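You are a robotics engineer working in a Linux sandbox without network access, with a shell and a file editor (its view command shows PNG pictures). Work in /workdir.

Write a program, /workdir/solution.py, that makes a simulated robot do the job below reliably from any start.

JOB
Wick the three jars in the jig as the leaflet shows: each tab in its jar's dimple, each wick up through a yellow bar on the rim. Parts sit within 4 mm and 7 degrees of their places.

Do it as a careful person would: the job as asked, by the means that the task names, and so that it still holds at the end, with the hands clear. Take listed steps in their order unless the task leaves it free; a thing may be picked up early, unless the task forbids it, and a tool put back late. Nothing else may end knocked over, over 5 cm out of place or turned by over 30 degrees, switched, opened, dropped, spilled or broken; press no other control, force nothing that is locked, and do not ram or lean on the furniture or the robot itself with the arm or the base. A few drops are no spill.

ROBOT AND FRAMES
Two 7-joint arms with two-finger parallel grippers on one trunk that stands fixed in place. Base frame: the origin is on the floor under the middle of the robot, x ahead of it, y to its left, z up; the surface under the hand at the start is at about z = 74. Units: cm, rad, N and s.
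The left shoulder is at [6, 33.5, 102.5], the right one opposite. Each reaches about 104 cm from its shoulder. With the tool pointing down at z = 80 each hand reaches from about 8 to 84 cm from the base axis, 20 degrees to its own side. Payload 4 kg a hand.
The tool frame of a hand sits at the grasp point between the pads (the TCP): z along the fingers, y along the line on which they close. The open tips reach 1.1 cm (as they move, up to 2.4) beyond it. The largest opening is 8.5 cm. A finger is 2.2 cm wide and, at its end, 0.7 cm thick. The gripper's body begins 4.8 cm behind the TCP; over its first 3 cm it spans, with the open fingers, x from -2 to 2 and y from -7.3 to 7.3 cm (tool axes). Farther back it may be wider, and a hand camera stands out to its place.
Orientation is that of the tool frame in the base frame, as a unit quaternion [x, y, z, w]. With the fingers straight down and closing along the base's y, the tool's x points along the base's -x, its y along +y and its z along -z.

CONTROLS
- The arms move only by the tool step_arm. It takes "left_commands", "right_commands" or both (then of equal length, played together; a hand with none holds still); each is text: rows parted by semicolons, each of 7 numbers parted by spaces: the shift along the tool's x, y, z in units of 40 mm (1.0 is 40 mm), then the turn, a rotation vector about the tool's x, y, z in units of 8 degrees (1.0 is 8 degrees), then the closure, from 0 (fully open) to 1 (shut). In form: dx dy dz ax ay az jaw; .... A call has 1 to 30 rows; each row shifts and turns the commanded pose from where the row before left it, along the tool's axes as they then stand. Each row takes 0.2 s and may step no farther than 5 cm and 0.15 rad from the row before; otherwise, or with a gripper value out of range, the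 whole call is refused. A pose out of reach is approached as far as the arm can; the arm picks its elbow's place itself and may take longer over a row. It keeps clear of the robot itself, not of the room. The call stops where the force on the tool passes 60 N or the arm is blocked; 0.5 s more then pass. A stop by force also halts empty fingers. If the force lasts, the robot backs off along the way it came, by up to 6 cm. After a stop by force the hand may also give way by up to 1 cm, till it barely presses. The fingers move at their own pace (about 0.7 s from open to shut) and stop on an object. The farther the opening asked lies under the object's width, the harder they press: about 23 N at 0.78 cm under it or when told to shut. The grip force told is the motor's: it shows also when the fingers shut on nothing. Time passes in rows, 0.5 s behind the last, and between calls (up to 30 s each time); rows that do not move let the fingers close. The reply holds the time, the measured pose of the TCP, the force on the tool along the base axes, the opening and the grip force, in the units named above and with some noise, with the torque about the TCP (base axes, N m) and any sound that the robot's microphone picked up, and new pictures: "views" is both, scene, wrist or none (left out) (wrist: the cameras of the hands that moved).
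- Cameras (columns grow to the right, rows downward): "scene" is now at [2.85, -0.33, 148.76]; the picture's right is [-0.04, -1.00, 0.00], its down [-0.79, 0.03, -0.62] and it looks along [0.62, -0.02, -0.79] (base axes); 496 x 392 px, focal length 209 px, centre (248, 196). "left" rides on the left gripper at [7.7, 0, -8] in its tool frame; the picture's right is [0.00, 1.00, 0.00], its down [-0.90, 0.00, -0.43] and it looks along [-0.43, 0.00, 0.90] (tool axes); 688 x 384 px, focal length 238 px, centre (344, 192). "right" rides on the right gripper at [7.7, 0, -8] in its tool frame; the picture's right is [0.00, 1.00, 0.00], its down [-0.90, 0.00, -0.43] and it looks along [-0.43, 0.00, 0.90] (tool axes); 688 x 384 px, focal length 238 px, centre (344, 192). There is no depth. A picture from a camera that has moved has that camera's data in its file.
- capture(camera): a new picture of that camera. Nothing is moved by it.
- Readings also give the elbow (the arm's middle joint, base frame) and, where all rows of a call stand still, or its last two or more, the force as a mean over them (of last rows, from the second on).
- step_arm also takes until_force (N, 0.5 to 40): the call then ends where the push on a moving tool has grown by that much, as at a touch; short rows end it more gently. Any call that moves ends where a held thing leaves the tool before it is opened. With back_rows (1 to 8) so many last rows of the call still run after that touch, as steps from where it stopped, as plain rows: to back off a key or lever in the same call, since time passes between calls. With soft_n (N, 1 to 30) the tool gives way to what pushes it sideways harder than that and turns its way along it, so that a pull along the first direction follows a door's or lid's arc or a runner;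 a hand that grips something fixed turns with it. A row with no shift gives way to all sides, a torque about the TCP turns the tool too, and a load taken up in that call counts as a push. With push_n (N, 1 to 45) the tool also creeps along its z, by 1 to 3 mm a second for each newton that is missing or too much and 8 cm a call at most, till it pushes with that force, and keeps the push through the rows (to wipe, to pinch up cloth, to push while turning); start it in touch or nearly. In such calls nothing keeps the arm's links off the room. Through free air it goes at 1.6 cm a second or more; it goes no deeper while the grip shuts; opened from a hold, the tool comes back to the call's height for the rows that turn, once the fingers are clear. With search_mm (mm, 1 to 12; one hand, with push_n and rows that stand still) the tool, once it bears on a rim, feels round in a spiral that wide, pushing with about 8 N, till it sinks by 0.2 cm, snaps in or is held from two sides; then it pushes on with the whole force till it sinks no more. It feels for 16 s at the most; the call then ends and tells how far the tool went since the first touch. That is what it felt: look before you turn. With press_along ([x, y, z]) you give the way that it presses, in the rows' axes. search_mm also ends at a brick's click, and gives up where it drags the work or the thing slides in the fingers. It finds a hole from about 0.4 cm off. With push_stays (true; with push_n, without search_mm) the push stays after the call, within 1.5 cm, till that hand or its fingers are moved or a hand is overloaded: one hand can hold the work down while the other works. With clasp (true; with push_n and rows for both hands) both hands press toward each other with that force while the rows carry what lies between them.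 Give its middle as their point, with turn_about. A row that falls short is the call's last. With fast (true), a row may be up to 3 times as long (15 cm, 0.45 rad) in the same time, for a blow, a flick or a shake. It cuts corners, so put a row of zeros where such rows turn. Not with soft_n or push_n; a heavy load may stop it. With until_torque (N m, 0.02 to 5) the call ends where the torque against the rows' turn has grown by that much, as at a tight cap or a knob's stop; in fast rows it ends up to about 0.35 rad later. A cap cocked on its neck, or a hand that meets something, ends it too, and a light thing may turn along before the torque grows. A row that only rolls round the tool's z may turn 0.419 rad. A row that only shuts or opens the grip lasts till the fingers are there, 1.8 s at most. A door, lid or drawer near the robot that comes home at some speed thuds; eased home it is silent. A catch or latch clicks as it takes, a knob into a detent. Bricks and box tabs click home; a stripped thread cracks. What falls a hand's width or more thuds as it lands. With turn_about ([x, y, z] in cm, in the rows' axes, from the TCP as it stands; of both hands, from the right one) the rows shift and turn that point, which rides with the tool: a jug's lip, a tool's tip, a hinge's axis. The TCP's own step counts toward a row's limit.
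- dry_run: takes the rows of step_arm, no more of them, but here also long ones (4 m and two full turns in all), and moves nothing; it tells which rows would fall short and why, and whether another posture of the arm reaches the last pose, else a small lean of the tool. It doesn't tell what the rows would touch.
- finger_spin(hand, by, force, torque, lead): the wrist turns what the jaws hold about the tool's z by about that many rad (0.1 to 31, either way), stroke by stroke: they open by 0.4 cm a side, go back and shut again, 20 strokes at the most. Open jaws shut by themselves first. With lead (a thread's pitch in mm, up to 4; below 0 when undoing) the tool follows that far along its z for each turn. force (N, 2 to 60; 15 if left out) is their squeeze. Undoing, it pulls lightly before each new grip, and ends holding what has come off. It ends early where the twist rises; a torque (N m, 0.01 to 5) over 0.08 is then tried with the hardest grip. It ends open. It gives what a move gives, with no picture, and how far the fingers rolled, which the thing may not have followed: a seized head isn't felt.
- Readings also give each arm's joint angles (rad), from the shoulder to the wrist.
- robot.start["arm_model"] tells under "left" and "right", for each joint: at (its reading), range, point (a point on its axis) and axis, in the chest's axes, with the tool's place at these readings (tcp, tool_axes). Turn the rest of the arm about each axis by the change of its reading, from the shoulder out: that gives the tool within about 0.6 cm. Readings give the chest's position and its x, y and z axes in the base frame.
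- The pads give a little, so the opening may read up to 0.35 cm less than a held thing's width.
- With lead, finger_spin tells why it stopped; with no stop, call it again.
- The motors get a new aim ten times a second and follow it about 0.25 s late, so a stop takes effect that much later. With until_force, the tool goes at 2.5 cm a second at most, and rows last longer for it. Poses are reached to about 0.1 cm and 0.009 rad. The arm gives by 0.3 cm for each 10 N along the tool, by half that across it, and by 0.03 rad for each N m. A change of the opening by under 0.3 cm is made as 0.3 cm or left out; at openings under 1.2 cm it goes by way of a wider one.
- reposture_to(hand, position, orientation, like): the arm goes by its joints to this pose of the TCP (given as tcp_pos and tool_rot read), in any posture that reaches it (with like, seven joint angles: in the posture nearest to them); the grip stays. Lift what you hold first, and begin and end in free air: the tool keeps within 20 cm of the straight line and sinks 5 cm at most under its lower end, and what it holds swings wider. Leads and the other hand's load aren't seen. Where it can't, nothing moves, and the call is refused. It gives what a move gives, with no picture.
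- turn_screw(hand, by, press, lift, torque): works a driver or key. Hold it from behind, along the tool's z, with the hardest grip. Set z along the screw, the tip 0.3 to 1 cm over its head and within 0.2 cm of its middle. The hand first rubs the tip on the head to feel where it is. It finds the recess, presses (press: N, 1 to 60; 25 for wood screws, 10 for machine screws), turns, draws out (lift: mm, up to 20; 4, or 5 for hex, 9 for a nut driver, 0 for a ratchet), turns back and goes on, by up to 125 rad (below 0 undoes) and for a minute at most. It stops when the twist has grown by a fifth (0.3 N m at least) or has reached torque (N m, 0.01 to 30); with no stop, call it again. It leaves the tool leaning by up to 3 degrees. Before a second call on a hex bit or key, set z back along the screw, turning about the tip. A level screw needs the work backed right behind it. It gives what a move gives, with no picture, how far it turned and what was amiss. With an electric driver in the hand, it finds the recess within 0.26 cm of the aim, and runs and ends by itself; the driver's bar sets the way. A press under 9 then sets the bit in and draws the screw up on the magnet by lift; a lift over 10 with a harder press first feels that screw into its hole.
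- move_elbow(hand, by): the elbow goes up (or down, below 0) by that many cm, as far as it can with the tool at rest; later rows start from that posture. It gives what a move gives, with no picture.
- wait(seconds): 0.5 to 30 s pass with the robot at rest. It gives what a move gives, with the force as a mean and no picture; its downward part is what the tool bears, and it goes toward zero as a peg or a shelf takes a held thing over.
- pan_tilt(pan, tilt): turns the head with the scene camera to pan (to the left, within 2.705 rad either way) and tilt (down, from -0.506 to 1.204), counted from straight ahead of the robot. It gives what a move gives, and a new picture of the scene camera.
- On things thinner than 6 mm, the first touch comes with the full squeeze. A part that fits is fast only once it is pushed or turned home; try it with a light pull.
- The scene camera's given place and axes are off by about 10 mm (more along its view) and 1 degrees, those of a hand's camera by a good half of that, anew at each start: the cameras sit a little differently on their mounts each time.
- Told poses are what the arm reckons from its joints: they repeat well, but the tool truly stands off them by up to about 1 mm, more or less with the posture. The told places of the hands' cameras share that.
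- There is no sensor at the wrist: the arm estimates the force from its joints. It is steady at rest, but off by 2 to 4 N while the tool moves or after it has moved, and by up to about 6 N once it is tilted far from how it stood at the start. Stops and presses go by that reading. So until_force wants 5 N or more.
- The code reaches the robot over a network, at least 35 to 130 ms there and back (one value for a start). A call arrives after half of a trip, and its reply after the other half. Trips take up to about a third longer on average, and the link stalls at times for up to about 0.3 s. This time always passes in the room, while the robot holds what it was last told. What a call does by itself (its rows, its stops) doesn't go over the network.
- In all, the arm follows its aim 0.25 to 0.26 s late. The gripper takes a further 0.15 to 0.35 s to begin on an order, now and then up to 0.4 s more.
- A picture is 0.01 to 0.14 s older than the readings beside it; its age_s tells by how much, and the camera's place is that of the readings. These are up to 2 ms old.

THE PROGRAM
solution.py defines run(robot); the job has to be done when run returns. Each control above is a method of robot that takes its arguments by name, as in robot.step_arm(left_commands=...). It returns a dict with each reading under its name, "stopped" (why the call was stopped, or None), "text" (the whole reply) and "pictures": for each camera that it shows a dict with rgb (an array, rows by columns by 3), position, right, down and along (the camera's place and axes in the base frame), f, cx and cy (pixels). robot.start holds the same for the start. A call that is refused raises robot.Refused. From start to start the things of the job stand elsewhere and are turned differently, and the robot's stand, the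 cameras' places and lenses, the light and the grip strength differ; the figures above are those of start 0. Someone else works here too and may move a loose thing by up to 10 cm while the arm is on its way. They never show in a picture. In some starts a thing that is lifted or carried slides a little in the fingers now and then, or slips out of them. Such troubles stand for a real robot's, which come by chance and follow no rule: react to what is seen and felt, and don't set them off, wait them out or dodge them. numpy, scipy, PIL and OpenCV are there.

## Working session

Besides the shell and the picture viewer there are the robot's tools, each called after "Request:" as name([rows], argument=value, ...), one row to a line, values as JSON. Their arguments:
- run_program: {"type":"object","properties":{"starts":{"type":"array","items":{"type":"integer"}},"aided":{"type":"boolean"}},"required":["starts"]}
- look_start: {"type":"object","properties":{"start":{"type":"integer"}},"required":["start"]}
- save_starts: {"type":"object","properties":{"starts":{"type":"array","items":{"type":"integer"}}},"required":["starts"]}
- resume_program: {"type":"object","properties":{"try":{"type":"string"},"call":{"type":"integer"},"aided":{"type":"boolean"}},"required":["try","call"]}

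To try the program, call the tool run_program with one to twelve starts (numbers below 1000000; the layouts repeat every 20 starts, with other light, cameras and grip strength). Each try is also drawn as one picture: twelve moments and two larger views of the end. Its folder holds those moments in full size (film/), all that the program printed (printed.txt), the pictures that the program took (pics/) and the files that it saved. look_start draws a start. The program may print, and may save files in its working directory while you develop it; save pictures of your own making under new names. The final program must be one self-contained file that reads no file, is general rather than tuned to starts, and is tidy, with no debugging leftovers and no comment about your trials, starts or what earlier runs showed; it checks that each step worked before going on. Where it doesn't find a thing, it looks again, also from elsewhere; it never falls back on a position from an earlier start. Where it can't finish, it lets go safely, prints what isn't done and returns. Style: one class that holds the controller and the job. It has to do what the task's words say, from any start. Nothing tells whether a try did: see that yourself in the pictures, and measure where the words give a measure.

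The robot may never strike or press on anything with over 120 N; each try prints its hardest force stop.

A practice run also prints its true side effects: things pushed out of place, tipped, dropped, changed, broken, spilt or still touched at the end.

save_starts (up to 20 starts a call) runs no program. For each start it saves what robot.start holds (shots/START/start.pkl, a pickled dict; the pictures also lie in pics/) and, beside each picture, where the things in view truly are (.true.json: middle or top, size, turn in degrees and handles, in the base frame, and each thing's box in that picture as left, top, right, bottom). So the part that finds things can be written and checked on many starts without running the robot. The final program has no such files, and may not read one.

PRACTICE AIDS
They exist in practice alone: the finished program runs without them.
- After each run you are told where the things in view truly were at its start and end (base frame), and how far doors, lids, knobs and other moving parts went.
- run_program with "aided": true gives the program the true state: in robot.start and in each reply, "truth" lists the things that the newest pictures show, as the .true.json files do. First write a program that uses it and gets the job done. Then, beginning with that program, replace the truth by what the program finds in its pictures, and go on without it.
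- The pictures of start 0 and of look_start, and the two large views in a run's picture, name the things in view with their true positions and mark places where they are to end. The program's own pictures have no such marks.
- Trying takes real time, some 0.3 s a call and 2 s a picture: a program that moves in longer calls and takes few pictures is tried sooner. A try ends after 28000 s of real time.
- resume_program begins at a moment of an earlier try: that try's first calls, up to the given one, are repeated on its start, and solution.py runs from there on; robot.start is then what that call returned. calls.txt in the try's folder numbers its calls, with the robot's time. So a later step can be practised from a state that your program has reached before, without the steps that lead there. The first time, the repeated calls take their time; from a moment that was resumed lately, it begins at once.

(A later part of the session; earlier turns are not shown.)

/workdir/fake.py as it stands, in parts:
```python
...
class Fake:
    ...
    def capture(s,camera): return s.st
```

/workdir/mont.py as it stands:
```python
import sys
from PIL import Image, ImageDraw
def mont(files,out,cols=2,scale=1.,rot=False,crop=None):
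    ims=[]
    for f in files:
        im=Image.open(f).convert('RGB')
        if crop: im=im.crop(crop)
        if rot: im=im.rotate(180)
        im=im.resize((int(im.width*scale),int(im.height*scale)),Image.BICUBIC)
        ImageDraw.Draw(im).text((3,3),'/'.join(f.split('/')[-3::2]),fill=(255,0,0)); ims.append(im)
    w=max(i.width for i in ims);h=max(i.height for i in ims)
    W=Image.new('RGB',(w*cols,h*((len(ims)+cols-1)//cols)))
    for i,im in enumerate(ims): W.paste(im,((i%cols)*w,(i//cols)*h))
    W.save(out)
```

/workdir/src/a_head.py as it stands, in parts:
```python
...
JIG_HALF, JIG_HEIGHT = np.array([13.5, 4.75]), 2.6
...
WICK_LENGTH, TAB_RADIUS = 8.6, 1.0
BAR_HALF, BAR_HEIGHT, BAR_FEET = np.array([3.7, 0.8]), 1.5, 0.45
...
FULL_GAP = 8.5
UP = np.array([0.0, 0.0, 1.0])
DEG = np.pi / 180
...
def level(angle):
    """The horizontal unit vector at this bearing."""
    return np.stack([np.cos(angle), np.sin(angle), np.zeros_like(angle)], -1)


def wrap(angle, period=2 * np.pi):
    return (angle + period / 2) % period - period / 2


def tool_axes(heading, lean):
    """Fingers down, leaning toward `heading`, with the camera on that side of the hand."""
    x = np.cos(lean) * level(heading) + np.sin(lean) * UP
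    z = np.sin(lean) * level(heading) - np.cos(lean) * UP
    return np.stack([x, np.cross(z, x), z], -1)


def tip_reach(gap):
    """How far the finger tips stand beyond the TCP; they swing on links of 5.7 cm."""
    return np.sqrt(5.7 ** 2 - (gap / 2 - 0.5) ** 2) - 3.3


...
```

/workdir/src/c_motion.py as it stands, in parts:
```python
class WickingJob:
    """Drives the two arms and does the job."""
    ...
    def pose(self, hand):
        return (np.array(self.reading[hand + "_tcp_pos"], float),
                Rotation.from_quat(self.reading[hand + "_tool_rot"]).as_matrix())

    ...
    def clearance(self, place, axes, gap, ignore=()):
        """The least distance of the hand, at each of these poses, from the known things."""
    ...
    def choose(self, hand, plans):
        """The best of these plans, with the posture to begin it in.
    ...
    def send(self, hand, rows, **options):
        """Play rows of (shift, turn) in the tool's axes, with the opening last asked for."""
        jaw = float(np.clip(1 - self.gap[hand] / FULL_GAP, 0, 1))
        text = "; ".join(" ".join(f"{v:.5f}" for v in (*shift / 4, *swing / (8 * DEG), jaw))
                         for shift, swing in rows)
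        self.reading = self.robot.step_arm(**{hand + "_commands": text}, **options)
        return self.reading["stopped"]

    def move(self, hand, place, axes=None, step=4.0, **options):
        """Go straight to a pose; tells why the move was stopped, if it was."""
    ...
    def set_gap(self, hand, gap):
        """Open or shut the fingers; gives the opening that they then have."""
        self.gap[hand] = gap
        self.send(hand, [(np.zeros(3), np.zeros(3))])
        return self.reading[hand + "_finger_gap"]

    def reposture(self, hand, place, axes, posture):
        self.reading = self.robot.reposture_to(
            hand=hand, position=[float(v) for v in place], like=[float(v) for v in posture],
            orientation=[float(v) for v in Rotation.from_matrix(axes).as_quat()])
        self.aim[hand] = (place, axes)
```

```bash
cd /workdir; grep -E "^( |reposture)" runs/005_start0/printed.txt | grep -v "^ [ -][0-9]" | sed -n '1,62p' | cut -c1-150 | sed 's/stopped in.*/STOP/' | awk 'NR<5 || (NR>18 && NR<31) || NR>41'; ls runs/005_start0/pics/*.png | xargs -n1 basename | tr '\n' ' ' | sed 's/.png//g;s/ight//g;s/eft//g'; python3 -c "
from mont import *
import glob
f=sorted(glob.glob('runs/005_start0/pics/*_right.png'))
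mont(f[-12:],'pics/a.png',4,1.25,crop=(160,60,530,384))
"
```

```text
        0.54319803, -0.05820768]), 'ease': np.float64(0.3611448405117945)}
reposture right t 8.0 p [ 54.38 -26.02  97.52] err [-0.02 -0.02  0.02] [ 0.1 -0.1 -0.1] F [-0.8, 0.0, 0.5] gap 8.51 0.0 
 right t 10.6 p [ 56.75 -26.41  89.48] err [-0.02 -0.03 -0.02] [ 0.1  0.  -0.1] F [-1.4, 0.6, 1.0] gap 8.51 0.1 
 right t 12.5 p [ 53.38 -37.59  92.06] err [ 0.04 -0.01  0.06] [-0.1 -0.2 -0. ] F [1.0, 0.5, 0.4] gap 8.51 0.1 
 left t 56.7 p [58.26 23.96 91.96] err [-0.04 -0.04 -0.04] [-0.2  0.  -0.1] F [-1.3, -0.8, 2.0] gap 8.51 0.1 
 left t 58.5 p [56.44 13.96 85.47] err [ 0.04 -0.04 -0.03] [0. 0. 0.] F [-2.2, 0.5, 2.0] gap 8.51 0.0 
        0.93830922,  0.14474421]), 'ease': np.float64(1.0)}
reposture left t 65.2 p [ 36.03  36.05 100.05] err [0.03 0.05 0.05] [-0.1 -0.1  0.1] F [-2.3, -0.6, 0.8] gap 8.51 0.0 
        0.51874418, -0.13936988]), 'ease': np.float64(1.0)}
reposture left t 67.9 p [67.7  27.44 91.17] err [ 0.   -0.06 -0.03] [0.3 0.  0.2] F [-2.4, 0.0, 3.1] gap 8.51 0.1 
 left t 70.8 p [67.77 27.53 79.23] err [0.07 0.03 0.03] [0.2 0.  0. ] F [-1.8, 1.5, 1.4] gap 7.65 0.1 
 left t 72.9 p [67.73 27.54 79.22] err [0.03 0.04 0.02] [0.2 0.  0. ] F [-1.9, 1.0, 0.4] gap 5.57 22.8 
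 left t 74.2 p [67.72 27.51 87.3 ] err [0.02 0.01 0.1 ] [0.2 0.  0. ] F [-3.2, -1.5, 0.2] gap 5.57 22.0 
   truth [([59.8, 25.3, 77.3], 175.0, 0, [74.4, 80.2]), ([59.9, 34.3, 77.3], -96.0, 0, [74.4, 80.2]), ([67.7, 27.5, 85.4], -96.0, 0, [82.5, 88.3])]
 left t 76.7 p [72.25 -2.05 87.24] err [ 0.07 -0.02  0.04] [-0.2 -0.  -0.1] F [-2.7, -0.1, -0.2] gap 5.57 22.7 
   truth [([59.8, 25.3, 77.3], 175.0, 0, [74.4, 80.2]), ([59.9, 34.3, 77.3], -96.0, 0, [74.4, 80.2]), ([72.2, -2.1, 85.3], -131.0, 0, [82.4, 88.2])]
 left t 95.6 p [64.16  0.58 87.18] err [ 0.06 -0.02 -0.02] [-0.1  0.2 -0.1] F [-3.4, -0.7, 1.3] gap 5.57 20.4 
   truth [([64.1, 0.5, 85.4], 156.0, 0, [82.4, 88.3]), ([59.9, 34.3, 77.3], -96.0, 0, [74.4, 80.2]), ([72.2, -2.1, 78.1], -131.0, 0, [75.2, 81.0])]
 left t 97.5 p [64.21  0.65 82.19] err [ 0.11  0.05 -0.01] [-0.1  0.1  0.1] F [-2.6, -0.5, 1.0] gap 5.57 20.1 
 left t 99.9 p [64.22  0.57 79.93] err [0. 0. 0.] [0. 0. 0.] F [-1.7, -1.4, 2.6] gap 5.57 20.6 STOP
   truth [([64.1, 0.6, 78.1], 156.0, 0, [75.2, 81.0]), ([59.9, 34.3, 77.3], -96.0, 0, [74.4, 80.2]), ([72.2, -2.1, 78.1], -131.0, 0, [75.2, 81.0])]
 left t 103.6 p [64.01  0.63 91.93] err [-0.09  0.03 -0.07] [0. 0. 0.] F [-2.0, -1.5, 0.5] gap 7.01 0.0 
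   truth [([64.0, 0.6, 78.1], 156.0, 0, [75.2, 81.0]), ([59.9, 34.3, 77.3], -96.0, 0, [74.4, 80.2]), ([72.2, -2.1, 78.1], -131.0, 0, [75.2, 81.0])]
        0.93857733,  0.04898531]), 'ease': np.float64(1.0)}
reposture left t 106.5 p [35.96 35.96 99.92] err [-0.04 -0.04 -0.08] [ 0.2 -0.1  0.1] F [-3.4, -0.6, 2.1] gap 7.01 0.1 
        0.54401796, -0.20401681]), 'ease': np.float64(1.0)}
reposture right t 109.6 p [ 67.13 -24.97  92.23] err [0.03 0.03 0.03] [-0.1  0.   0.1] F [1.0, 0.6, 0.6] gap 8.51 0.0 
 right t 112.5 p [ 67.14 -25.    83.25] err [0.04 0.   0.05] [-0.1  0.   0.1] F [0.8, 0.9, 1.1] gap 3.04 0.2 
 right t 114.0 p [ 67.09 -25.02  83.23] err [-0.01 -0.02  0.03] [-0.1  0.   0.1] F [1.2, 0.5, 1.0] gap 0.29 17.5 
 right t 115.3 p [ 67.13 -24.95  91.77] err [0.03 0.05 0.07] [-0.1  0.   0.1] F [-1.2, 1.2, 1.8] gap 0.29 17.4 
   truth [([68.4, -25.0, 87.3], -90.0, 0, [82.9, 91.6]), ([68.3, -32.0, 78.7], -90.0, 0, [74.4, 83.0]), ([68.3, -39.0, 78.7], -90.0, 0, [74.4, 83.0])]
 right t 118.0 p [71.09 -1.73 91.77] err [ 0.05 -0.07  0.07] [-0.  -0.   0.1] F [1.4, 0.9, 0.7] gap 0.29 17.5 
   truth [([72.3, -2.2, 87.3], -108.0, 0, [82.9, 91.6]), ([68.3, -32.0, 78.7], -90.0, 0, [74.4, 83.0]), ([68.3, -39.0, 78.7], -90.0, 0, [74.4, 83.0])]
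 right t 119.8 p [71.02 -1.62 85.6 ] err [-0.02  0.04 -0.  ] [-0.  -0.   0.1] F [-0.8, 0.6, 0.2] gap 0.29 18.1 
 right t 122.4 p [71.08 -1.59 84.61] err [0. 0. 0.] [0. 0. 0.] F [-0.4, 1.3, -0.3] gap 0.29 17.1 STOP
   truth [([72.3, -2.1, 80.1], -108.0, 0, [75.8, 84.5]), ([68.3, -32.0, 78.7], -90.0, 0, [74.4, 83.0]), ([68.3, -39.0, 78.7], -90.0, 0, [74.4, 83.0])]
 right t 124.9 p [71.02 -1.75 92.41] err [-0.02 -0.09  0.01] [0. 0. 0.] F [1.2, 0.2, 0.4] gap 1.98 0.0 
000_l 000_r 000_scene 003_r 005_r 007_r 010_r 012_r 014_r 017_r 019_r 024_l 026_l 028_l 031_l 033_l 035_l 038_l 041_l 046_l 050_l 052_l 055_l 057_l 059_l 063_l 067_l 070_l 072_l 075_l 077_l 079_l 083_l 088_r 091_r 093_r 096_r 098_r 101_r 103_r 105_r 109_r 112_r 114_r 116_r 119_r 121_r 123_r 125_r 129_r 131_r 133_r 135_r 138_r 140_r 142_r 153_r 155_r 157_r 159_r 
```

View /workdir/pics/a.png

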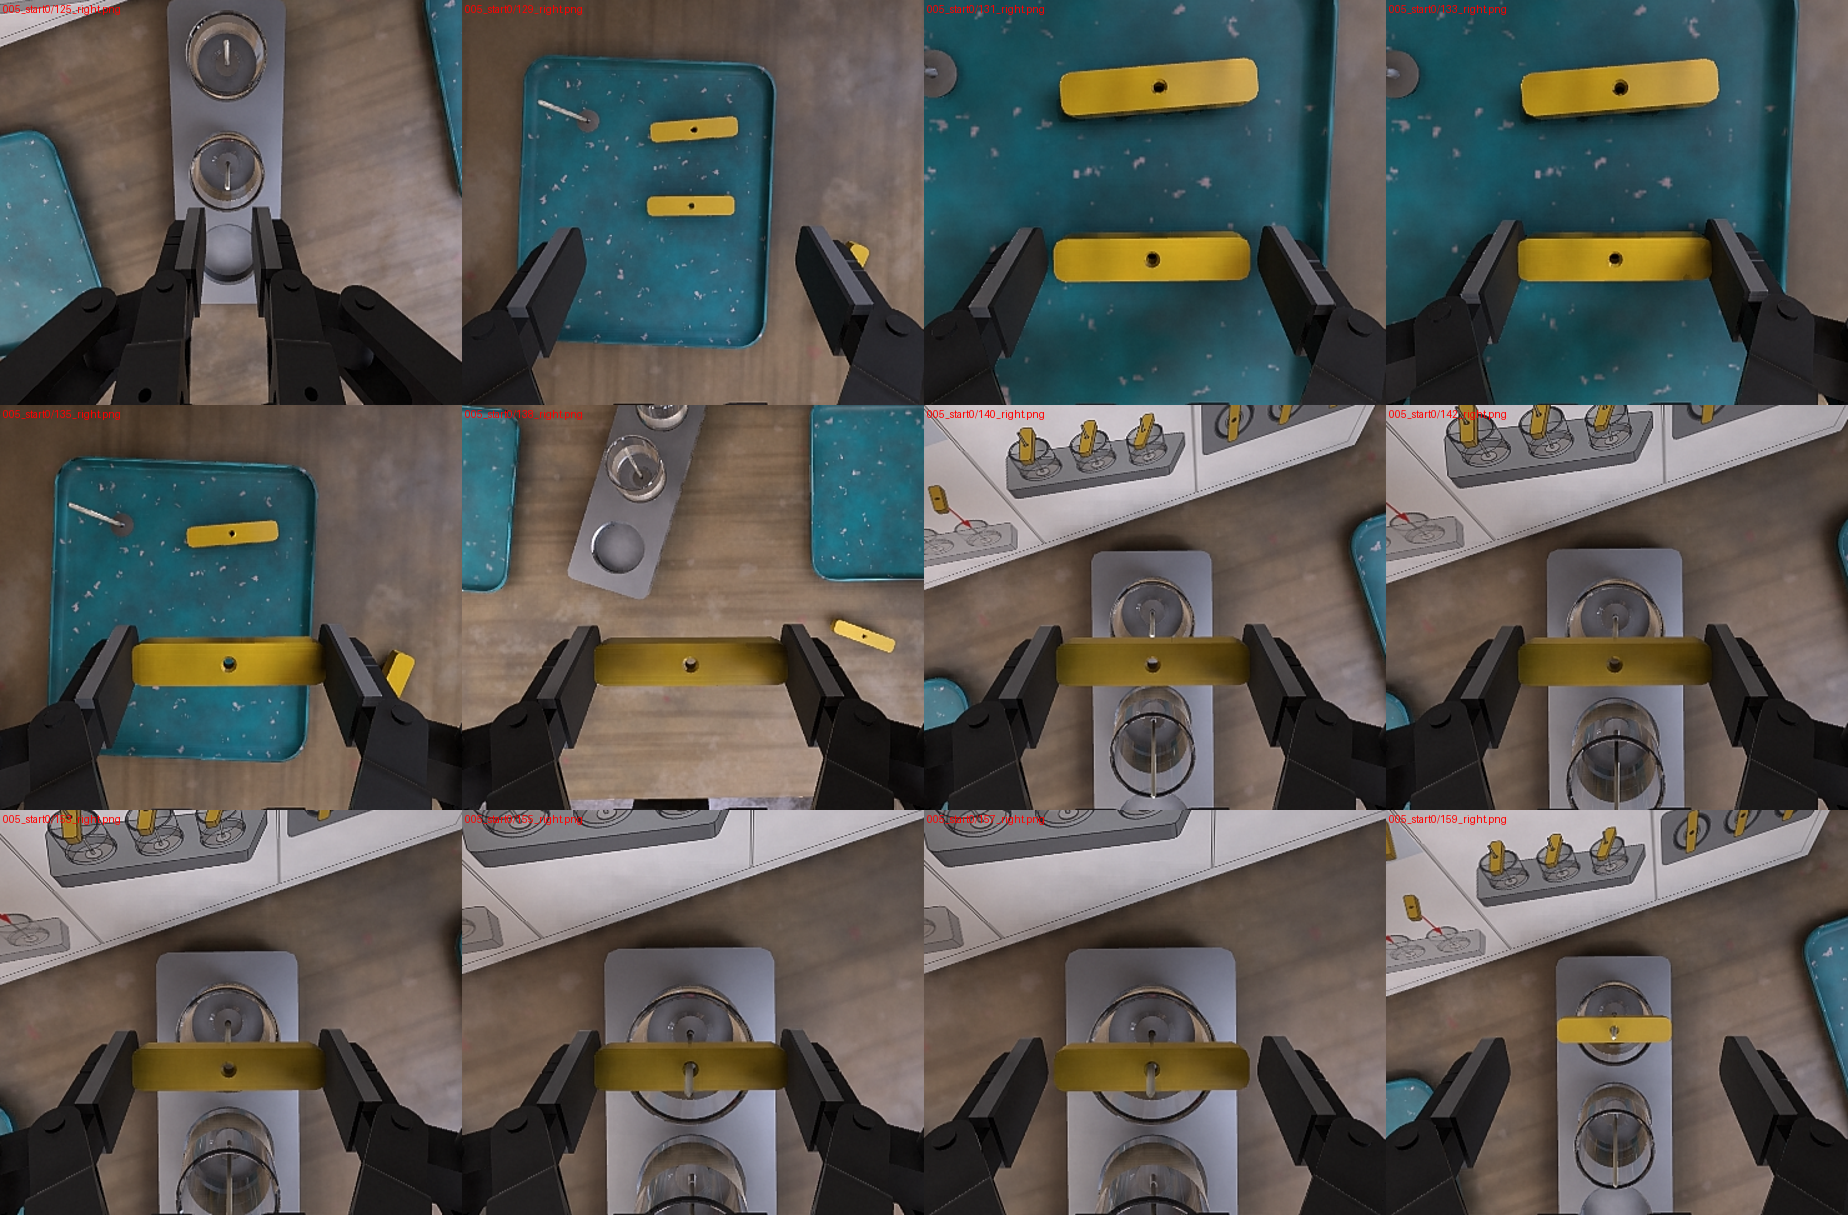

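```bash
cd /workdir
cat > dev.py <<'E'
import json,numpy as np,cv2,glob
from PIL import Image
def load(f):
    d=json.load(open(f.replace('.png','.json')))
    p={k:(np.array(v) if isinstance(v,list) else v) for k,v in d.items()}
    p['rgb']=np.array(Image.open(f).convert('RGB')); return p
def pics(run,hand): return sorted(glob.glob(f'runs/{run}/pics/*_{hand}.png'))
E
cat > ba0.py <<'E'
from dev import *
from scipy.optimize import least_squares
from scipy.spatial.transform import Rotation as Rot
import time,pickle
# told mount
M=[]
for s in range(20):
    d=pickle.load(open(f'shots/{s}/start.pkl','rb'))
    for h in('left','right'):
        p=d['pictures'][h];R=Rot.from_quat(d[h+'_tool_rot']).as_matrix()
        M.append(np.r_[R.T@(p['position']-d[h+'_tcp_pos']),R.T@p['along'],R.T@p['right']])
print(np.mean(M,0).round(4),np.std(M,0).round(4))
def cam(p,d):
    R=np.stack([p['right'],p['down'],p['along']],1)
    return p['position']+R@d[:3],R@Rot.from_rotvec(d[3:6]).as_matrix()
def proj(p,d,X):
    c,R=cam(p,d);Y=(X-c)@R; xy=Y[...,:2]/Y[...,2:]
    if len(d)>6: xy=xy*(1+d[6]+d[7]*(xy**2).sum(-1,keepdims=True))
    return xy*p['f']+[p['cx']-.5,p['cy']-.5]
def ortho(p,d,z,x0,y0,n,res):
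    X,Y=np.meshgrid(x0+np.arange(n)*res,y0+np.arange(n)*res,indexing='xy')
    uv=proj(p,d,np.stack([X,Y,np.full_like(X,z)],-1)).astype('f4')
    m=np.ones(p['rgb'].shape[:2],'u1'); m[235:,:]=0; m[235:,300:390]=1
    return cv2.remap(p['rgb'],uv[...,0],uv[...,1],cv2.INTER_CUBIC),cv2.remap(m,uv[...,0],uv[...,1],cv2.INTER_NEAREST)
for h,c in(('right',(58,-28)),('left',(60,26))):
    P=[load(f) for f in pics('005_start0',h)[1:9]]
    d=np.zeros(6);res=.08;n=700;x0,y0=c[0]-28,c[1]-28
    for it,S in enumerate((30,6)):
        O=[ortho(p,d,74.4,x0,y0,n,res) for p in P]
        G=[cv2.GaussianBlur(o[0].astype('f4').mean(2),(0,0),1) for o in O]; G=[g-cv2.GaussianBlur(g,(0,0),6) for g in G]
        Mk=[cv2.erode(o[1],np.ones((41,41)),borderValue=0) for o in O]
        pts=cv2.goodFeaturesToTrack(G[0],300,.01,12,mask=Mk[0],blockSize=9)[:,0].astype(int)
        obs=[];w=12
        for i,(x,y) in enumerate(pts):
            t=G[0][y-w:y+w+1,x-w:x+w+1];row=[(0,x,y)]
            if min(x,y)<S+w or max(x,y)>=n-S-w: continue
            for k in range(1,len(P)):
                if not Mk[k][y,x]: continue
                r=cv2.matchTemplate(G[k][y-w-S:y+w+S+1,x-w-S:x+w+S+1],t,cv2.TM_CCOEFF_NORMED)
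                b,a=np.unravel_index(r.argmax(),r.shape)
                if r[b,a]<.85 or min(a,b)==0 or max(a,b)==2*S: continue
                da=(r[b,a-1]-r[b,a+1])/2/(r[b,a-1]-2*r[b,a]+r[b,a+1]);db=(r[b-1,a]-r[b+1,a])/2/(r[b-1,a]-2*r[b,a]+r[b+1,a])
                row.append((k,x+a+da-S,y+b+db-S))
            if len(row)>=4: obs.append([(k,proj(P[k],d,np.array([x0+a*res,y0+b*res,74.4]))) for k,a,b in row])
        UV=np.zeros((len(obs),len(P),2));W=np.zeros((len(obs),len(P)))
        for i,r in enumerate(obs):
            for k,uv in r: UV[i,k]=uv;W[i,k]=1
        def tri(d):
            A=np.zeros((len(obs),3,3));B=np.zeros((len(obs),3))
            for k,p in enumerate(P):
                c_,R=cam(p,d);xy=(UV[:,k]-[p['cx']-.5,p['cy']-.5])/p['f']
                if len(d)>6: xy=xy/(1+d[6]+d[7]*(xy**2).sum(-1,keepdims=True))
                v=np.c_[xy,np.ones(len(xy))]@R.T;v/=np.linalg.norm(v,axis=1,keepdims=True)
                N=(np.eye(3)-v[:,:,None]*v[:,None])*W[:,k,None,None];A+=N;B+=N@c_
            return np.linalg.solve(A,B[...,None])[...,0]
        def f(d):
            X=tri(d);return np.stack([(proj(p,d,X)-UV[:,k])*W[:,k,None] for k,p in enumerate(P)],1).ravel()
        r=least_squares(f,d,loss='cauchy',f_scale=.4,x_scale=[1,1,1,.02,.02,.02]);d=r.x
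        e=r.fun.reshape(len(obs),-1,2);X=tri(d)
        print(h,len(obs),W.sum(0),d[:3].round(3),np.degrees(d[3:]).round(3),'med',np.median(np.linalg.norm(e,axis=2)[W>0]))
    print(' per view',[np.median(e[W[:,k]>0,k],0).round(2).tolist() for k in range(len(P))]); print(' z',np.histogram(X[:,2],np.arange(73.5,75.1,.1))[0])
    r=least_squares(f,np.r_[d,0,0],loss='cauchy',f_scale=.4,x_scale=[1,1,1,.02,.02,.02,.01,.01]);print(' with f,k1',r.x.round(4),np.median(np.linalg.norm(r.fun.reshape(len(obs),-1,2),axis=2)[W>0]))
    np.save(f'cal_{h}.npy',d)
E
time python3 ba0.py
```

```text
[ 7.6452e+00  6.8000e-03 -7.9321e+00 -4.3050e-01 -2.0000e-04  9.0260e-01
 -4.0000e-04  1.0000e+00 -0.0000e+00] [0.0353 0.0435 0.0507 0.0009 0.0011 0.0004 0.0012 0.     0.001 ]
right 64 [64. 34. 49. 42. 61. 10. 51. 38.] [ 0.033 -0.207 -0.344] [-0.208  0.09   0.458] med 0.21212703627717733
right 56 [56. 33. 42. 41. 54. 10. 39. 31.] [ 0.026 -0.219 -0.343] [-0.231  0.1    0.467] med 0.19619144850707748
 per view [[0.2, 0.08], [-0.28, -0.26], [0.12, 0.07], [-0.0, 0.06], [-0.01, 0.0], [-0.79, -0.01], [-0.18, -0.04], [-0.04, -0.07]]
 z [ 0  0  0  0  0  0  0  0  0 14 28  6  0  1  1]
 with f,k1 [ 0.0129 -0.2108 -0.4537 -0.0037  0.0022  0.0082  0.0044  0.0013] 0.19425405038306243
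left 71 [71. 50. 19. 47. 46. 40. 51. 36.] [ 0.035 -0.233  0.046] [-0.353  0.473  0.047] med 0.2571976199350646
left 58 [58. 41. 20. 37. 39. 27. 43. 27.] [ 0.052 -0.226  0.046] [-0.341  0.436  0.051] med 0.18156791776094916
 per view [[-0.03, -0.03], [-0.02, 0.19], [-0.08, -0.17], [0.0, -0.06], [-0.03, 0.03], [-0.03, -0.1], [0.03, 0.06], [0.18, -0.02]]
 z [ 0  0  0  0  0  1  2  3 27  8  0  1  1  2  2]
 with f,k1 [ 0.0532 -0.2386  0.1838 -0.0065  0.0076  0.0009 -0.0061 -0.0006] 0.15988558005855252
real	0m3.478s
user	0m2.764s
sys	0m0.530s
```

```bash
cd /workdir
awk '$2>153 && $2<160' runs/005_start0/calls.txt
cat > src/z_dev2.py <<'E'

def run(robot):
    j=WickingJob(robot); j.wall=-64; h='right'; j.gap[h]=6.6; j.gap['left']=7
    def rep(msg=''):
        r=robot.capture(camera=h)
        print(msg,j.pose(h)[0],j.reading[h+'_ft_force'],j.reading[h+'_finger_gap'],[(t['centre'],t['tilt']) for t in r['truth'] if t['name'] in('centring bar','tabbed wick') and t['centre'][0]>70])
    a=-18*DEG; d=np.array([72.2,-2.0,82.55])-.05*level(a); R=tool_axes(a,25*DEG)
    j.move(h,[50,-2,100],tool_axes(30*DEG,25*DEG)); j.move(h,[52,0,100],tool_axes(30*DEG,80*DEG))
    v=(np.array([58,10,99.]),tool_axes(-120*DEG,60*DEG))
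    plan=j.choose('left',[Record(poses=[(v[0]+[4,8,0],v[1])],cost=0)])
    try:
        if plan: j.reposture('left',*plan.poses[0],plan.posture)
        else: j.move('left',[45,30,100],tool_axes(-60*DEG,40*DEG)); j.move('left',v[0]+[2,8,0],v[1])
        robot.capture(camera='left'); j.move('left',v[0]); robot.capture(camera='left'); print(j.reading['stopped'],j.pose('left')[0])
        j.move('left',[55,25,104],tool_axes(-60*DEG,40*DEG)); j.move('left',[40,36,100],tool_axes(0.,10*DEG))
    except robot.Refused as e: print(e)
    j.move(h,[52,0,100],tool_axes(30*DEG,25*DEG)); j.move(h,d+7*UP,R)
    for ang,off in ((0,.15),(90,.15),(180,.2),(270,.25),(0,.3),(90,.35),(180,.45),(90,.55)):
        e=d+off*level(a+ang*DEG)
        j.move(h,e+4.2*UP); j.move(h,e+4.2*UP); rep(f'try {ang} {off}')
        j.move(h,e-.5*UP,step=.3,until_force=5); rep('   down')
        j.move(h,j.aim[h][0]*[1,1,0]+87*UP,step=1)
    rep('end')
E
cat src/a_head.py src/c_motion.py src/z_dev2.py > solution.py
```

```text
115 154.9 s step_arm
116 155.0 s capture
117 157.1 s step_arm
118 157.2 s capture
119 158.0 s step_arm
120 158.1 s capture
121 158.9 s step_arm
122 159.8 s step_arm
```

Request:
resume_program(try="005_start0", call=117, aided=true)

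```text
start 0: the program ran to its end; ended at 236 s after 59 calls; force stops 0; side effects: jar bar is still touched; picture: runs/006_start0/film.png
truly, at the start (base frame, cm): jar jig middle [64.1, 0.6, 75.3], turned 162.0 degrees; candle jar middle [59.8, 25.3, 77.3], turned 175.0 degrees; tabbed wick middle [68.3, -25.0, 78.7], turned -90.0 degrees; centring bar middle [45.2, -25.6, 74.7], turned -111.0 degrees; candle jar middle [59.9, 34.3, 77.3], turned -96.0 degrees; tabbed wick middle [68.3, -32.0, 78.7], turned -90.0 degrees; centring bar middle [58.8, -32.0, 75.1], turned 3.0 degrees; candle jar middle [67.7, 27.5, 77.3], turned -96.0 degrees; tabbed wick middle [68.3, -39.0, 78.7], turned -90.0 degrees; centring bar middle [58.8, -38.5, 75.1], turned 7.0 degrees; jar tray middle [62.8, 28.5, 74.6], turned -96.0 degrees; wick tray middle [62.8, -32.0, 74.6], turned -90.0 degrees; wicking leaflet middle [89.8, -2.0, 87.3], turned -90.0 degrees
truly, at the end (base frame, cm): jar jig middle [64.1, 0.6, 75.3], turned 162.0 degrees; candle jar middle [64.1, 0.6, 78.1], turned 156.0 degrees; tabbed wick middle [72.3, -1.9, 80.1], turned -109.0 degrees; centring bar middle [45.2, -25.6, 74.7], turned -111.0 degrees; candle jar middle [59.9, 34.3, 77.3], turned -96.0 degrees; tabbed wick middle [64.1, 0.6, 80.1], turned -108.0 degrees; centring bar middle [72.4, -1.6, 85.8], turned 72.0 degrees; candle jar middle [72.2, -1.9, 78.1], turned -133.0 degrees; tabbed wick middle [68.3, -39.0, 78.7], turned -90.0 degrees; centring bar middle [58.8, -38.5, 75.1], turned 7.0 degrees; wicking leaflet middle [89.8, -2.0, 87.3], turned -90.0 degrees; jar tray middle [62.8, 28.5, 74.6], turned -96.0 degrees; wick tray middle [62.8, -32.0, 74.6], turned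 -90.0 degrees
None [58.03  9.98 98.94]
try 0 0.15 [72.26 -2.06 86.92] [-1.1, 0.0, -1.0] 7.39 [([72.3, -2.1, 80.1], 0), ([72.3, -2.1, 85.6], 0)]
   down [72.4  -2.   82.54] [0.4, 1.1, -0.1] 7.39 [([72.3, -2.0, 80.1], 0), ([72.4, -2.1, 81.3], 0)]
try 90 0.15 [72.17 -1.88 86.75] [-0.4, -0.8, 1.0] 7.39 [([72.3, -2.1, 80.1], 0), ([72.2, -1.9, 85.5], 1)]
   down [72.29 -1.82 82.56] [-1.6, 1.1, 3.4] 7.39 [([72.3, -2.0, 80.1], 0), ([72.3, -1.9, 81.3], 0)]
try 180 0.2 [71.97 -1.96 86.73] [-0.1, -0.9, 1.2] 7.39 [([72.3, -2.0, 80.1], 0), ([72.0, -2.0, 85.5], 1)]
   down [72.05 -1.98 82.54] [-0.1, 1.3, 1.4] 7.39 [([72.2, -2.0, 80.1], 2), ([72.1, -2.0, 81.3], 0)]
try 270 0.25 [72.11 -2.25 86.76] [-1.2, 0.1, 2.9] 7.39 [([72.3, -2.1, 80.1], 0), ([72.1, -2.3, 85.5], 0)]
   down [72.15 -2.11 82.52] [-0.6, 2.0, 2.5] 7.39 [([72.2, -2.1, 80.1], 0), ([72.1, -2.2, 81.3], 0)]
try 0 0.3 [72.45 -2.18 86.77] [-2.1, -0.8, 1.0] 7.39 [([72.2, -2.1, 80.1], 0), ([72.5, -2.3, 85.5], 0)]
   down [72.38 -2.12 82.54] [-0.9, 0.0, 3.1] 7.39 [([72.3, -2.1, 80.1], 0), ([72.4, -2.2, 81.3], 0)]
try 90 0.35 [72.29 -1.69 86.74] [0.8, 0.0, 0.3] 7.39 [([72.2, -2.1, 80.1], 0), ([72.3, -1.8, 85.5], 1)]
   down [72.29 -1.79 82.54] [0.6, 0.7, 1.1] 7.39 [([72.3, -1.9, 80.1], 0), ([72.3, -1.9, 81.3], 0)]
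try 180 0.45 [71.63 -1.71 86.72] [0.0, 0.2, 0.1] 7.39 [([72.2, -1.9, 80.1], 0), ([71.6, -1.8, 85.5], 0)]
   down [71.71 -1.71 85.97] [-0.8, 1.5, 2.0] 7.39 [([72.3, -1.9, 80.1], 0), ([71.7, -1.8, 84.7], 0)]
try 90 0.55 [72.24 -1.54 86.71] [-0.6, -0.2, -0.1] 7.39 [([72.3, -1.9, 80.1], 0), ([72.2, -1.6, 85.4], 0)]
   down [72.33 -1.6  82.73] [-0.2, -2.0, 0.2] 7.39 [([72.3, -1.8, 80.2], 3), ([72.3, -1.6, 81.5], 0)]
end [72.36 -1.53 87.06] [-1.2, 0.0, 1.6] 7.39 [([72.3, -1.9, 80.1], 0), ([72.4, -1.6, 85.8], 0)]
```

```bash
cd /workdir; ls runs/006_start0/pics/*_left.png; python3 -c "
from mont import *
import glob
f=sorted(glob.glob('runs/006_start0/pics/*_left.png'))
mont(f[-2:],'pics/a.png',2,1.3)
"
```

```text
runs/006_start0/pics/145_left.png
runs/006_start0/pics/147_left.png
```

View /workdir/pics/a.png

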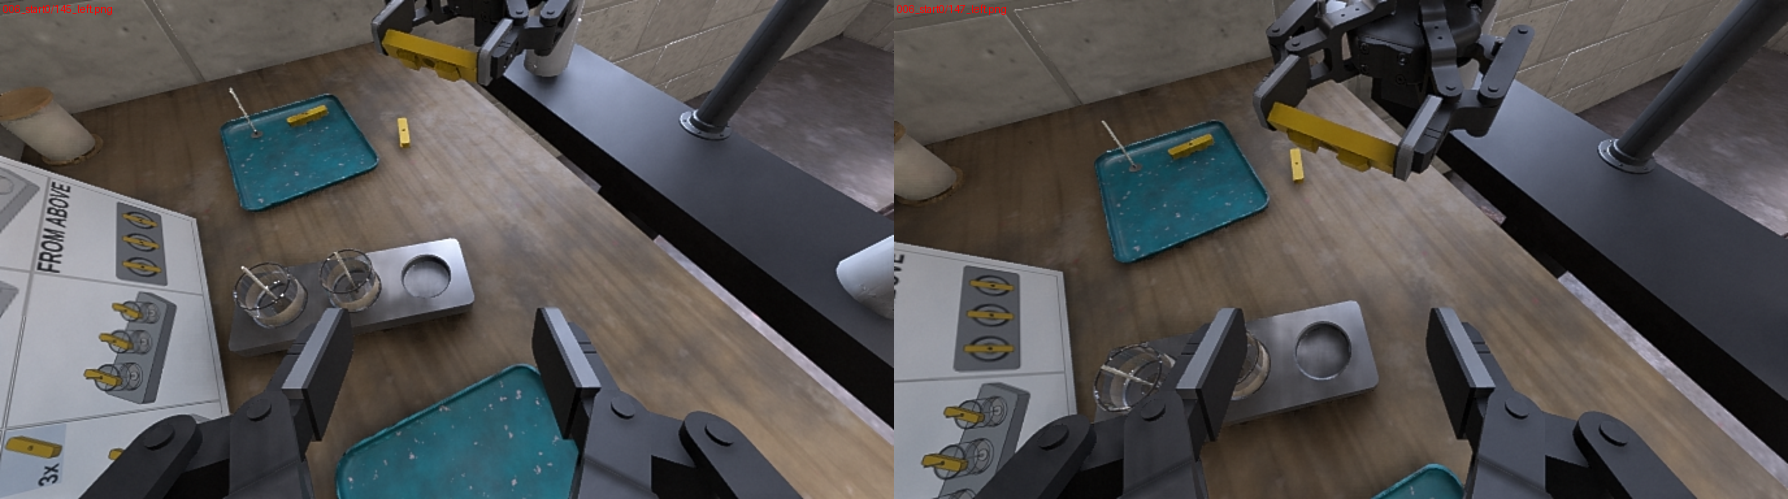

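```bash
cd /workdir
sed -i 's/^JAR_RADIUS, JAR_HEIGHT, DIMPLE_FLOOR = .*/JAR_RADIUS, JAR_HEIGHT, DIMPLE_FLOOR = 2.8, 5.8, 0.6/; s/^BAR_HALF, BAR_HEIGHT, BAR_FEET = .*/BAR_HALF, BAR_HEIGHT, BAR_FEET = np.array([3.7, 0.8]), 1.5, 0.5/' src/a_head.py
cat > src/z_dev3.py <<'E'

    # dev planning
    def grip_on(self,kind,style,lean):
        """(height of TCP above foot, part ahead of TCP, width, open gap)"""
        if kind=='jar': return 4.8,0.,5.6,7.6
        if kind=='wick': return WICK_LENGTH+.2,1.1*np.cos(lean)+2.4*np.sin(lean)-.85,.3,3.
        width=2*BAR_HALF[int(style=='sides')]; tip=tip_reach(width)
        ahead=tip*np.sin(lean)-1.1*np.cos(lean)+min(1.,.75/np.tan(2*lean))
        return .25+1.1*np.sin(lean)+tip*np.cos(lean),ahead,width,min(FULL_GAP,width+1.6)

    def plan_carry(self,hand,part,foot,yaw):
        plans=[]
        for style in (('ends','sides') if part.kind=='bar' else (None,)):
            for lean in np.array([15,25,35])*DEG:
                high,ahead,width,gap=self.grip_on(part.kind,style,lean)
                if style:
                    o=np.pi/2*(style=='ends'); A=part.yaw+o+np.array([0,np.pi]); B=yaw+np.pi/2+o+np.array([0,np.pi])
                else: A=np.arange(12)*30*DEG; B=yaw+np.arange(18)*20*DEG
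                pa,Ra=part.at+high*UP-ahead*level(A),tool_axes(A,lean); pb,Rb=foot+high*UP-ahead*level(B),tool_axes(B,lean)
                ca=np.minimum(self.clearance(pa,Ra,gap,[part]),self.clearance(pa,Ra,width,[part]))
                ig=[t for t in self.things if t.kind!='jig' and np.linalg.norm(t.at[:2]-foot[:2])<1]+[part]
                cb=self.clearance(pb,Rb,min(FULL_GAP,width+1.2),ig)
                z=82. if part.kind=='jar' else 85.5
                for i in np.flatnonzero(ca>.15):
                    for k in np.flatnonzero(cb>.3):
                        if abs(wrap(A[i]-B[k]))>160*DEG: continue
                        cost=abs(lean-25*DEG)*2+max(0,1-ca[i])*2+max(0,.8-cb[k])*2+(.5 if style=='sides' else 0)+(0 if style else .8*abs(np.sin(B[k]-yaw)))
                        plans.append(Record(cost=cost,style=style,lean=lean,width=width,gap=gap,a=A[i],b=B[k],clear=(ca[i],cb[k]),poses=[(pa[i]+UP*(12 if part.kind!='wick' else 9),Ra[i]),(pa[i],Ra[i]),(pa[i]+UP*(z-part.at[2]),Ra[i]),(pb[k]+UP*(z-foot[2]),Rb[k]),(pb[k],Rb[k])]))
        return self.choose(hand,plans)

import time,pickle
NAMES={'candle jar':'jar','tabbed wick':'wick','centring bar':'bar','jar jig':'jig','jar tray':'tray','wick tray':'tray'}
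class Rec:
    def __init__(s,r): s.r=r; s.start=r.start; s.Refused=r.Refused; s.log=[]; s.tag='start'; s.add(r.start)
    def add(s,o):
        if o.get('pictures'): s.log.append(dict({k:v for k,v in o.items() if k not in('pictures','text')},tag=s.tag,pics={c:{k:v for k,v in p.items() if k!='rgb'} for c,p in o['pictures'].items()}))
    def __getattr__(s,n):
        def f(**kw):
            o=getattr(s.r,n)(**kw); s.add(o); return o
        return f
def run(robot):
    robot=Rec(robot)
    try: run2(robot)
    finally: pickle.dump(robot.log,open('log.pkl','wb'))
def run2(robot):
    j=WickingJob(robot)
    def update(truth):
        for t in truth:
            k=NAMES.get(t['name'])
            if not k: continue
            at=np.array([*t['centre'][:2],t['foot_top_z'][0]])
            same=[x for x in j.things if x.kind==k and (k!='tray' or x.name==t['name'])]
            cur=[np.array(u['centre'][:2]) for u in truth if u['name']==t['name']]
            near=[x for x in same if np.linalg.norm(x.at[:2]-at[:2])<1.2 or k in('jig','tray')]
            if not near and len(same)==3: near=sorted([x for x in same if not x.done and min(np.linalg.norm(x.at[:2]-c) for c in cur)>=1.2],key=lambda x:np.linalg.norm(x.at-at))
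            if near: x=near[0]
            else: x=Record(kind=k,name=t['name'],done=False); j.things.append(x)
            x.at=at; x.yaw=t['yaw']*DEG; x.top=t['foot_top_z'][1]; x.tilt=t['tilt']; x.half={'bar':BAR_HALF,'jig':JIG_HALF}.get(k); x.radius={'jar':2.8,'wick':.6}.get(k)
    def look(h,tag,upd=True):
        robot.tag=tag; j.send(h,[(np.zeros(3),np.zeros(3))]*2,views='wrist')
        if upd: update(j.reading['truth'])
    def go(h,p,R=None,**kw):
        s=j.move(h,p,R,**kw)
        if s and 'as much as was asked' not in s: print('   STOP',h,j.reading['time'],s)
        return s
    def begin(h,plan):
        if j.aim[h][0][2]<91: go(h,[*j.aim[h][0][:2],92])
        j.reposture(h,*plan.poses[0],plan.posture)
    def park(h): begin(h,j.choose(h,[Record(poses=[(np.array([40,36*(1 if h=='left' else -.9),100.]),tool_axes(0.,5*DEG))],cost=0)]))
    update(robot.start['truth'])
    wt=[t for t in j.things if t.name=='wick tray'][0]; j.wall=wt.at[1]-31
    jig=[t for t in j.things if t.kind=='jig'][0]
    park('left')
    for h in('right','left'):
        s=1 if h=='left' else -1
        c=np.array([*(wt.at[:2] if s<0 else np.mean([t.at[:2] for t in j.things if t.kind=='jar'],0)),74.])+[-4,-3*s,0]
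        def view(psi,lean,off,z):
            R=tool_axes(psi*DEG,lean*DEG); return (c+np.array([*off,z])-R@[7.7,0,-8],R)
        V=[view(0,25,(0,-5*s),36),view(70*s,25,(0,0),28),view(110*s,0,(-2,6*s),28),view(0,42,(-3,0),27),view(-70*s,10,(0,-9*s),28)]
        plan=j.choose(h,[Record(poses=V,cost=0)]); print('survey',h,plan and plan.ease)
        if plan is None: V=V[:1]; plan=j.choose(h,[Record(poses=V,cost=0)])
        begin(h,plan); look(h,'survey')
        for v in V[1:]: go(h,*v); look(h,'survey')
        if s<0: park(h)
    def held(h,part,ref,tag):
        look(h,tag+' '+part.kind,False); p,R=j.pose(h)
        ts=[t for t in j.reading['truth'] if t['name']==part.name]
        if not ts: print('   ',tag,'not seen'); return None
        t=min(ts,key=lambda t:np.linalg.norm(t['centre']-p-(R@ref if ref is not None else 0))); o=R.T@(t['centre']-p)
        if ref is not None and (np.linalg.norm(o-ref)>.22 or t['tilt']>1): print('    SLID',tag,j.reading['time'],np.round(o-ref,2),t['centre'],'tilt',t['tilt'],'yaw',t['yaw'],'gap',j.reading[h+'_finger_gap'])
        return o
    for kind,h in(('jar','left'),('wick','right'),('bar','right')):
        if kind=='wick': park('left')
        todo=[1,0,-1]
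        for attempt in range(6):
            if not todo: break
            parts=[t for t in j.things if t.kind==kind and not t.done and t.tilt<8]
            if not parts: break
            part=min(parts,key=lambda t:np.linalg.norm(t.at-jig.at)); a=wrap(jig.yaw,np.pi)
            def target(): return np.array([*(jig.at+todo[0]*8.5*level(a))[:2],{'jar':75.2,'wick':75.8,'bar':80.5}[kind]])
            foot=target(); plan=j.plan_carry(h,part,foot,a)
            if plan is None: print(kind,'NO PLAN',part.at); part.tilt=99; continue
            print(kind,j.reading['time'],part.at,plan.style,np.round([plan.lean/DEG,wrap(plan.a)/DEG,wrap(plan.b-a)/DEG]),np.round([plan.ease,*plan.clear],2))
            at0=part.at.copy(); begin(h,plan); j.set_gap(h,plan.gap); look(h,'hover '+kind)
            def moved(w):
                if np.linalg.norm(part.at-at0)>.3: print('    MOVED',w,j.reading['time'],part.at,part.yaw/DEG); return True
            if moved('hover'): continue
            g,R=plan.poses[1]
            go(h,g+UP*{'jar':4.6,'wick':3.5,'bar':3}[kind]); look(h,'near '+kind)
            if moved('near'): continue
            go(h,g,step=1.5); look(h,'around '+kind)
            if moved('around'): continue
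            j.set_gap(h,max(0,plan.width-.8)); ref=held(h,part,None,'shut')
            st=go(h,*plan.poses[2],step=3); held(h,part,ref,'lifted')
            st=st or go(h,*plan.poses[3],step=3); o=held(h,part,ref,'over')
            if st or abs(j.reading[h+'_finger_gap']-plan.width)>.2:
                print('    LOST',j.reading['text'][-300:] if st else ''); j.set_gap(h,8.5); go(h,j.aim[h][0]+5*UP); look(h,'lost '+kind,False)
                print('    ',[(t['centre'],t['tilt'],t['foot_top_z']) for t in j.reading['truth'] if t['name']==part.name]); update(j.reading['truth']); continue
            update([t for t in j.reading['truth'] if t['name']=='jar jig'])
            d,R=plan.poses[4]; d=d+target()-foot
            if o is not None and np.linalg.norm(o-ref)>.22: d=d-R@(o-ref)
            st=go(h,d+UP*{'jar':2.2,'wick':1.4,'bar':4.6}[kind],step=2.5); held(h,part,ref,'close')
            go(h,d-.6*UP,step=.4,until_force=5); print('    down',np.round(j.pose(h)[0]-d,2))
            j.set_gap(h,min(8.5,plan.width+1.3)); go(h,j.aim[h][0]+UP*(9 if kind!='wick' else 6),step=3)
            part.at=foot; look(h,'after '+kind); part.done=True; todo.pop(0); print('    at',np.round(part.at-foot,2),part.tilt)
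            if kind!='jar': go(h,j.aim[h][0]-8*level(plan.b)); look(h,'back '+kind)
    park('right')
E
cat src/a_head.py src/c_motion.py src/z_dev3.py > solution.py
cat > t1.py <<'E'
import fake,solution,json,sys,io,contextlib
for s in range(20):
    f=fake.Fake(s,solution); th={}
    for c in ['scene','left','right']:
        for t in json.load(open(f'shots/{s}/pics/000_{c}.true.json'))['things']: th[(t['name'],tuple(t['centre']))]=t
    f.start['truth']=list(th.values())
    o=f.step_arm
    def sa(o=o,f=f,**kw):
        r=o(**kw)
        for h in('left','right'):
            if h+'_commands' in kw:
                g=8.5*(1-float(kw[h+'_commands'].split()[-1])); r[h+'_finger_gap']=g+.8 if g>.01 else .3
        return r
    f.step_arm=sa
    b=io.StringIO()
    with contextlib.redirect_stdout(b): solution.run2(solution.Rec(f))
    L=[l for l in b.getvalue().split('\n') if l and l[0]!=' ']
    print(s,' | '.join((l.split('] ',1)[-1] if 'NO' not in l else l).replace('None','').replace('. ','').replace('  ',' ').replace('survey ','')[:34] for l in L if l[:3] in('bar','sur') or 'NO' in l))
E
time python3 t1.py
```

```text
0 right 0.42857148892670166 | left 0.43897993324783063 | sides [256990.] [0.85 3.45 2.95] | ends [ 25-87 0.] [1 0.73 3.83] | ends [ 25-83 0.] [1 0.73 4.53]
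1 right 0.4460635557068833 | left 0.6875849560375926 | ends [ 15-23 0.] [0.75 2.17 4.42] | ends [ 25-87 0.] [1 0.73 3.83] | ends [ 25-83 0.] [1 0.73 4.53]
2 right 0.42411466565982925 | left 0.0014541803887302023 | ends [ 25-89 0.] [1 0.72 3.83] | ends [2593 0.] [1 0.77 3.83] | sides [ 25-91-90.] [1 1.03 2.95]
3 right 0.5155305498215357 | left 0.3274989048333836 | ends [2581 0.] [1 0.73 3.83] | ends [2589 0.] [1 0.76 3.83] | sides [ 25-135 -90.] [1 1.76 2.95]
4 right 0.16331182779870523 | left  | ends [ 25-95 0.] [1 0.83 3.83] | sides [ 25151 90.] [1 1.83 2.95] | ends [ 15 97-180.] [1 0.91 4.42]
5 right 0.9230021254072753 | left 0.5158304209328342 | bar NO PLAN [ 62.1 -17.5 74.4] | ends [ 25-87 0.] [1 0.73 3.83] | sides [154890.] [1 0.46 2.95]
6 right 0.1641319723927554 | left  | ends [2595 0.] [1 1.5 3.83] | ends [2593 0.] [1 0.77 3.83] | ends [1597 0.] [1 0.91 4.56]
7 right 0.7659252664625992 | left 0.5179907108002049 | sides [254890.] [1 0.79 2.95] | ends [ 15-111  0.] [1 0.79 4.42] | sides [25 090.] [1 2.1 2.95]
8 right 0.718577013843706 | left 0.4029897407971977 | ends [ 25-47 0.] [1 1.54 3.83] | ends [ 25-83 0.] [1 0.73 3.83]
9 right 0.7189826595048104 | left 0.389881538591474 | sides [25 590.] [0.58 1.2 2.95] | ends [ 25-87 0.] [1 0.73 3.83] | sides [ 25-55-90.] [1 1.79 2.95]
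10 right 0.9243395889786116 | left 0.7488716885432869 | sides [359990.] [1 1.89 2.95] | ends [ 25-87 0.] [1 0.73 3.83] | ends [ 25-83 0.] [1 0.73 4.53]
11 right 0.7166037752304757 | left 0.06218193823728819 | ends [ 35-95 0.] [1 0.82 3.32] | ends [ 25-87 0.] [1 0.73 3.83] | ends [ 15-25 0.] [0.88 3.67 4.56]
12 right 0.42652401419292274 | left 0.3218969981539459 | ends [ 25-95 0.] [1 0.83 3.83] | sides [256590.] [1 0.46 2.95] | ends [25 3 0.] [0.98 1.58 4.53]
13 right 0.718729433827822 | left 0.376079078340493 | bar NO PLAN [ 56.2 -20 74.4] | ends [1536 0.] [0.82 2.32 4.42] | ends [ 25-102  0.] [1 0.79 3.83]
14 right 0.4270741873034272 | left 0.4263601467933011 | ends [ 25-71 0.] [1 1.59 3.83] | sides [ 25-107 -90.] [1 2.27 2.95] | ends [ 25-83 0.] [1 0.73 4.53]
15 right 0.12515202659459948 | left  | ends [ 25107 0.] [1 0.18 3.83] | sides [ 15142 90.] [1 0.78 2.95] | ends [ 15 95-180.] [1 0.97 4.42]
16 right 0.16436115650542732 | left  | ends [ 35 105-180.] [1 0.15 4.5 ] | ends [ 25 93-180.] [1 0.77 3.83] | ends [ 15 97-180.] [1 0.91 4.42]
17 right 0.8729113618490656 | left 0.5592950370040606 | ends [ 35-82 0.] [1 0.64 3.32] | bar NO PLAN [ 54.1 -23.4 74.4]
18 right 0.9284331677358761 | left 0.7760810714209572 | ends [ 25-95 0.] [1 0.83 3.83] | ends [ 25-87 0.] [1 0.73 3.83] | sides [254090.] [1 1.41 2.95]
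19 right 0.4265020744574125 | left 0.33123237450929516 | ends [ 25-91 0.] [1 0.19 3.83] | ends [25 6 0.] [1 1.06 3.83] | sides [ 25-165 -90.] [0.94 1.37 2.
real	2m5.804s
user	2m1.708s
sys	0m3.419s
```

```bash
cd /workdir; python3 - <<'E'
s=open('src/z_dev3.py').read()
old=s[s.index("        plan=j.choose(h,[Record(poses=V,cost=0)]); print('survey'"):s.index("        if s<0: park(h)")]
new='''        for v in V:
            plan=j.choose(h,[Record(poses=[(v[0]+[dx,0,0],v[1])],cost=dx*.1) for dx in (0,3,6,9)])
            if plan: begin(h,plan); look(h,'survey')
            else: print('no view')
'''
open('src/z_dev3.py','w').write(s.replace(old,new))
E
cat src/a_head.py src/c_motion.py src/z_dev3.py > solution.py
```

```text
(no output)
```

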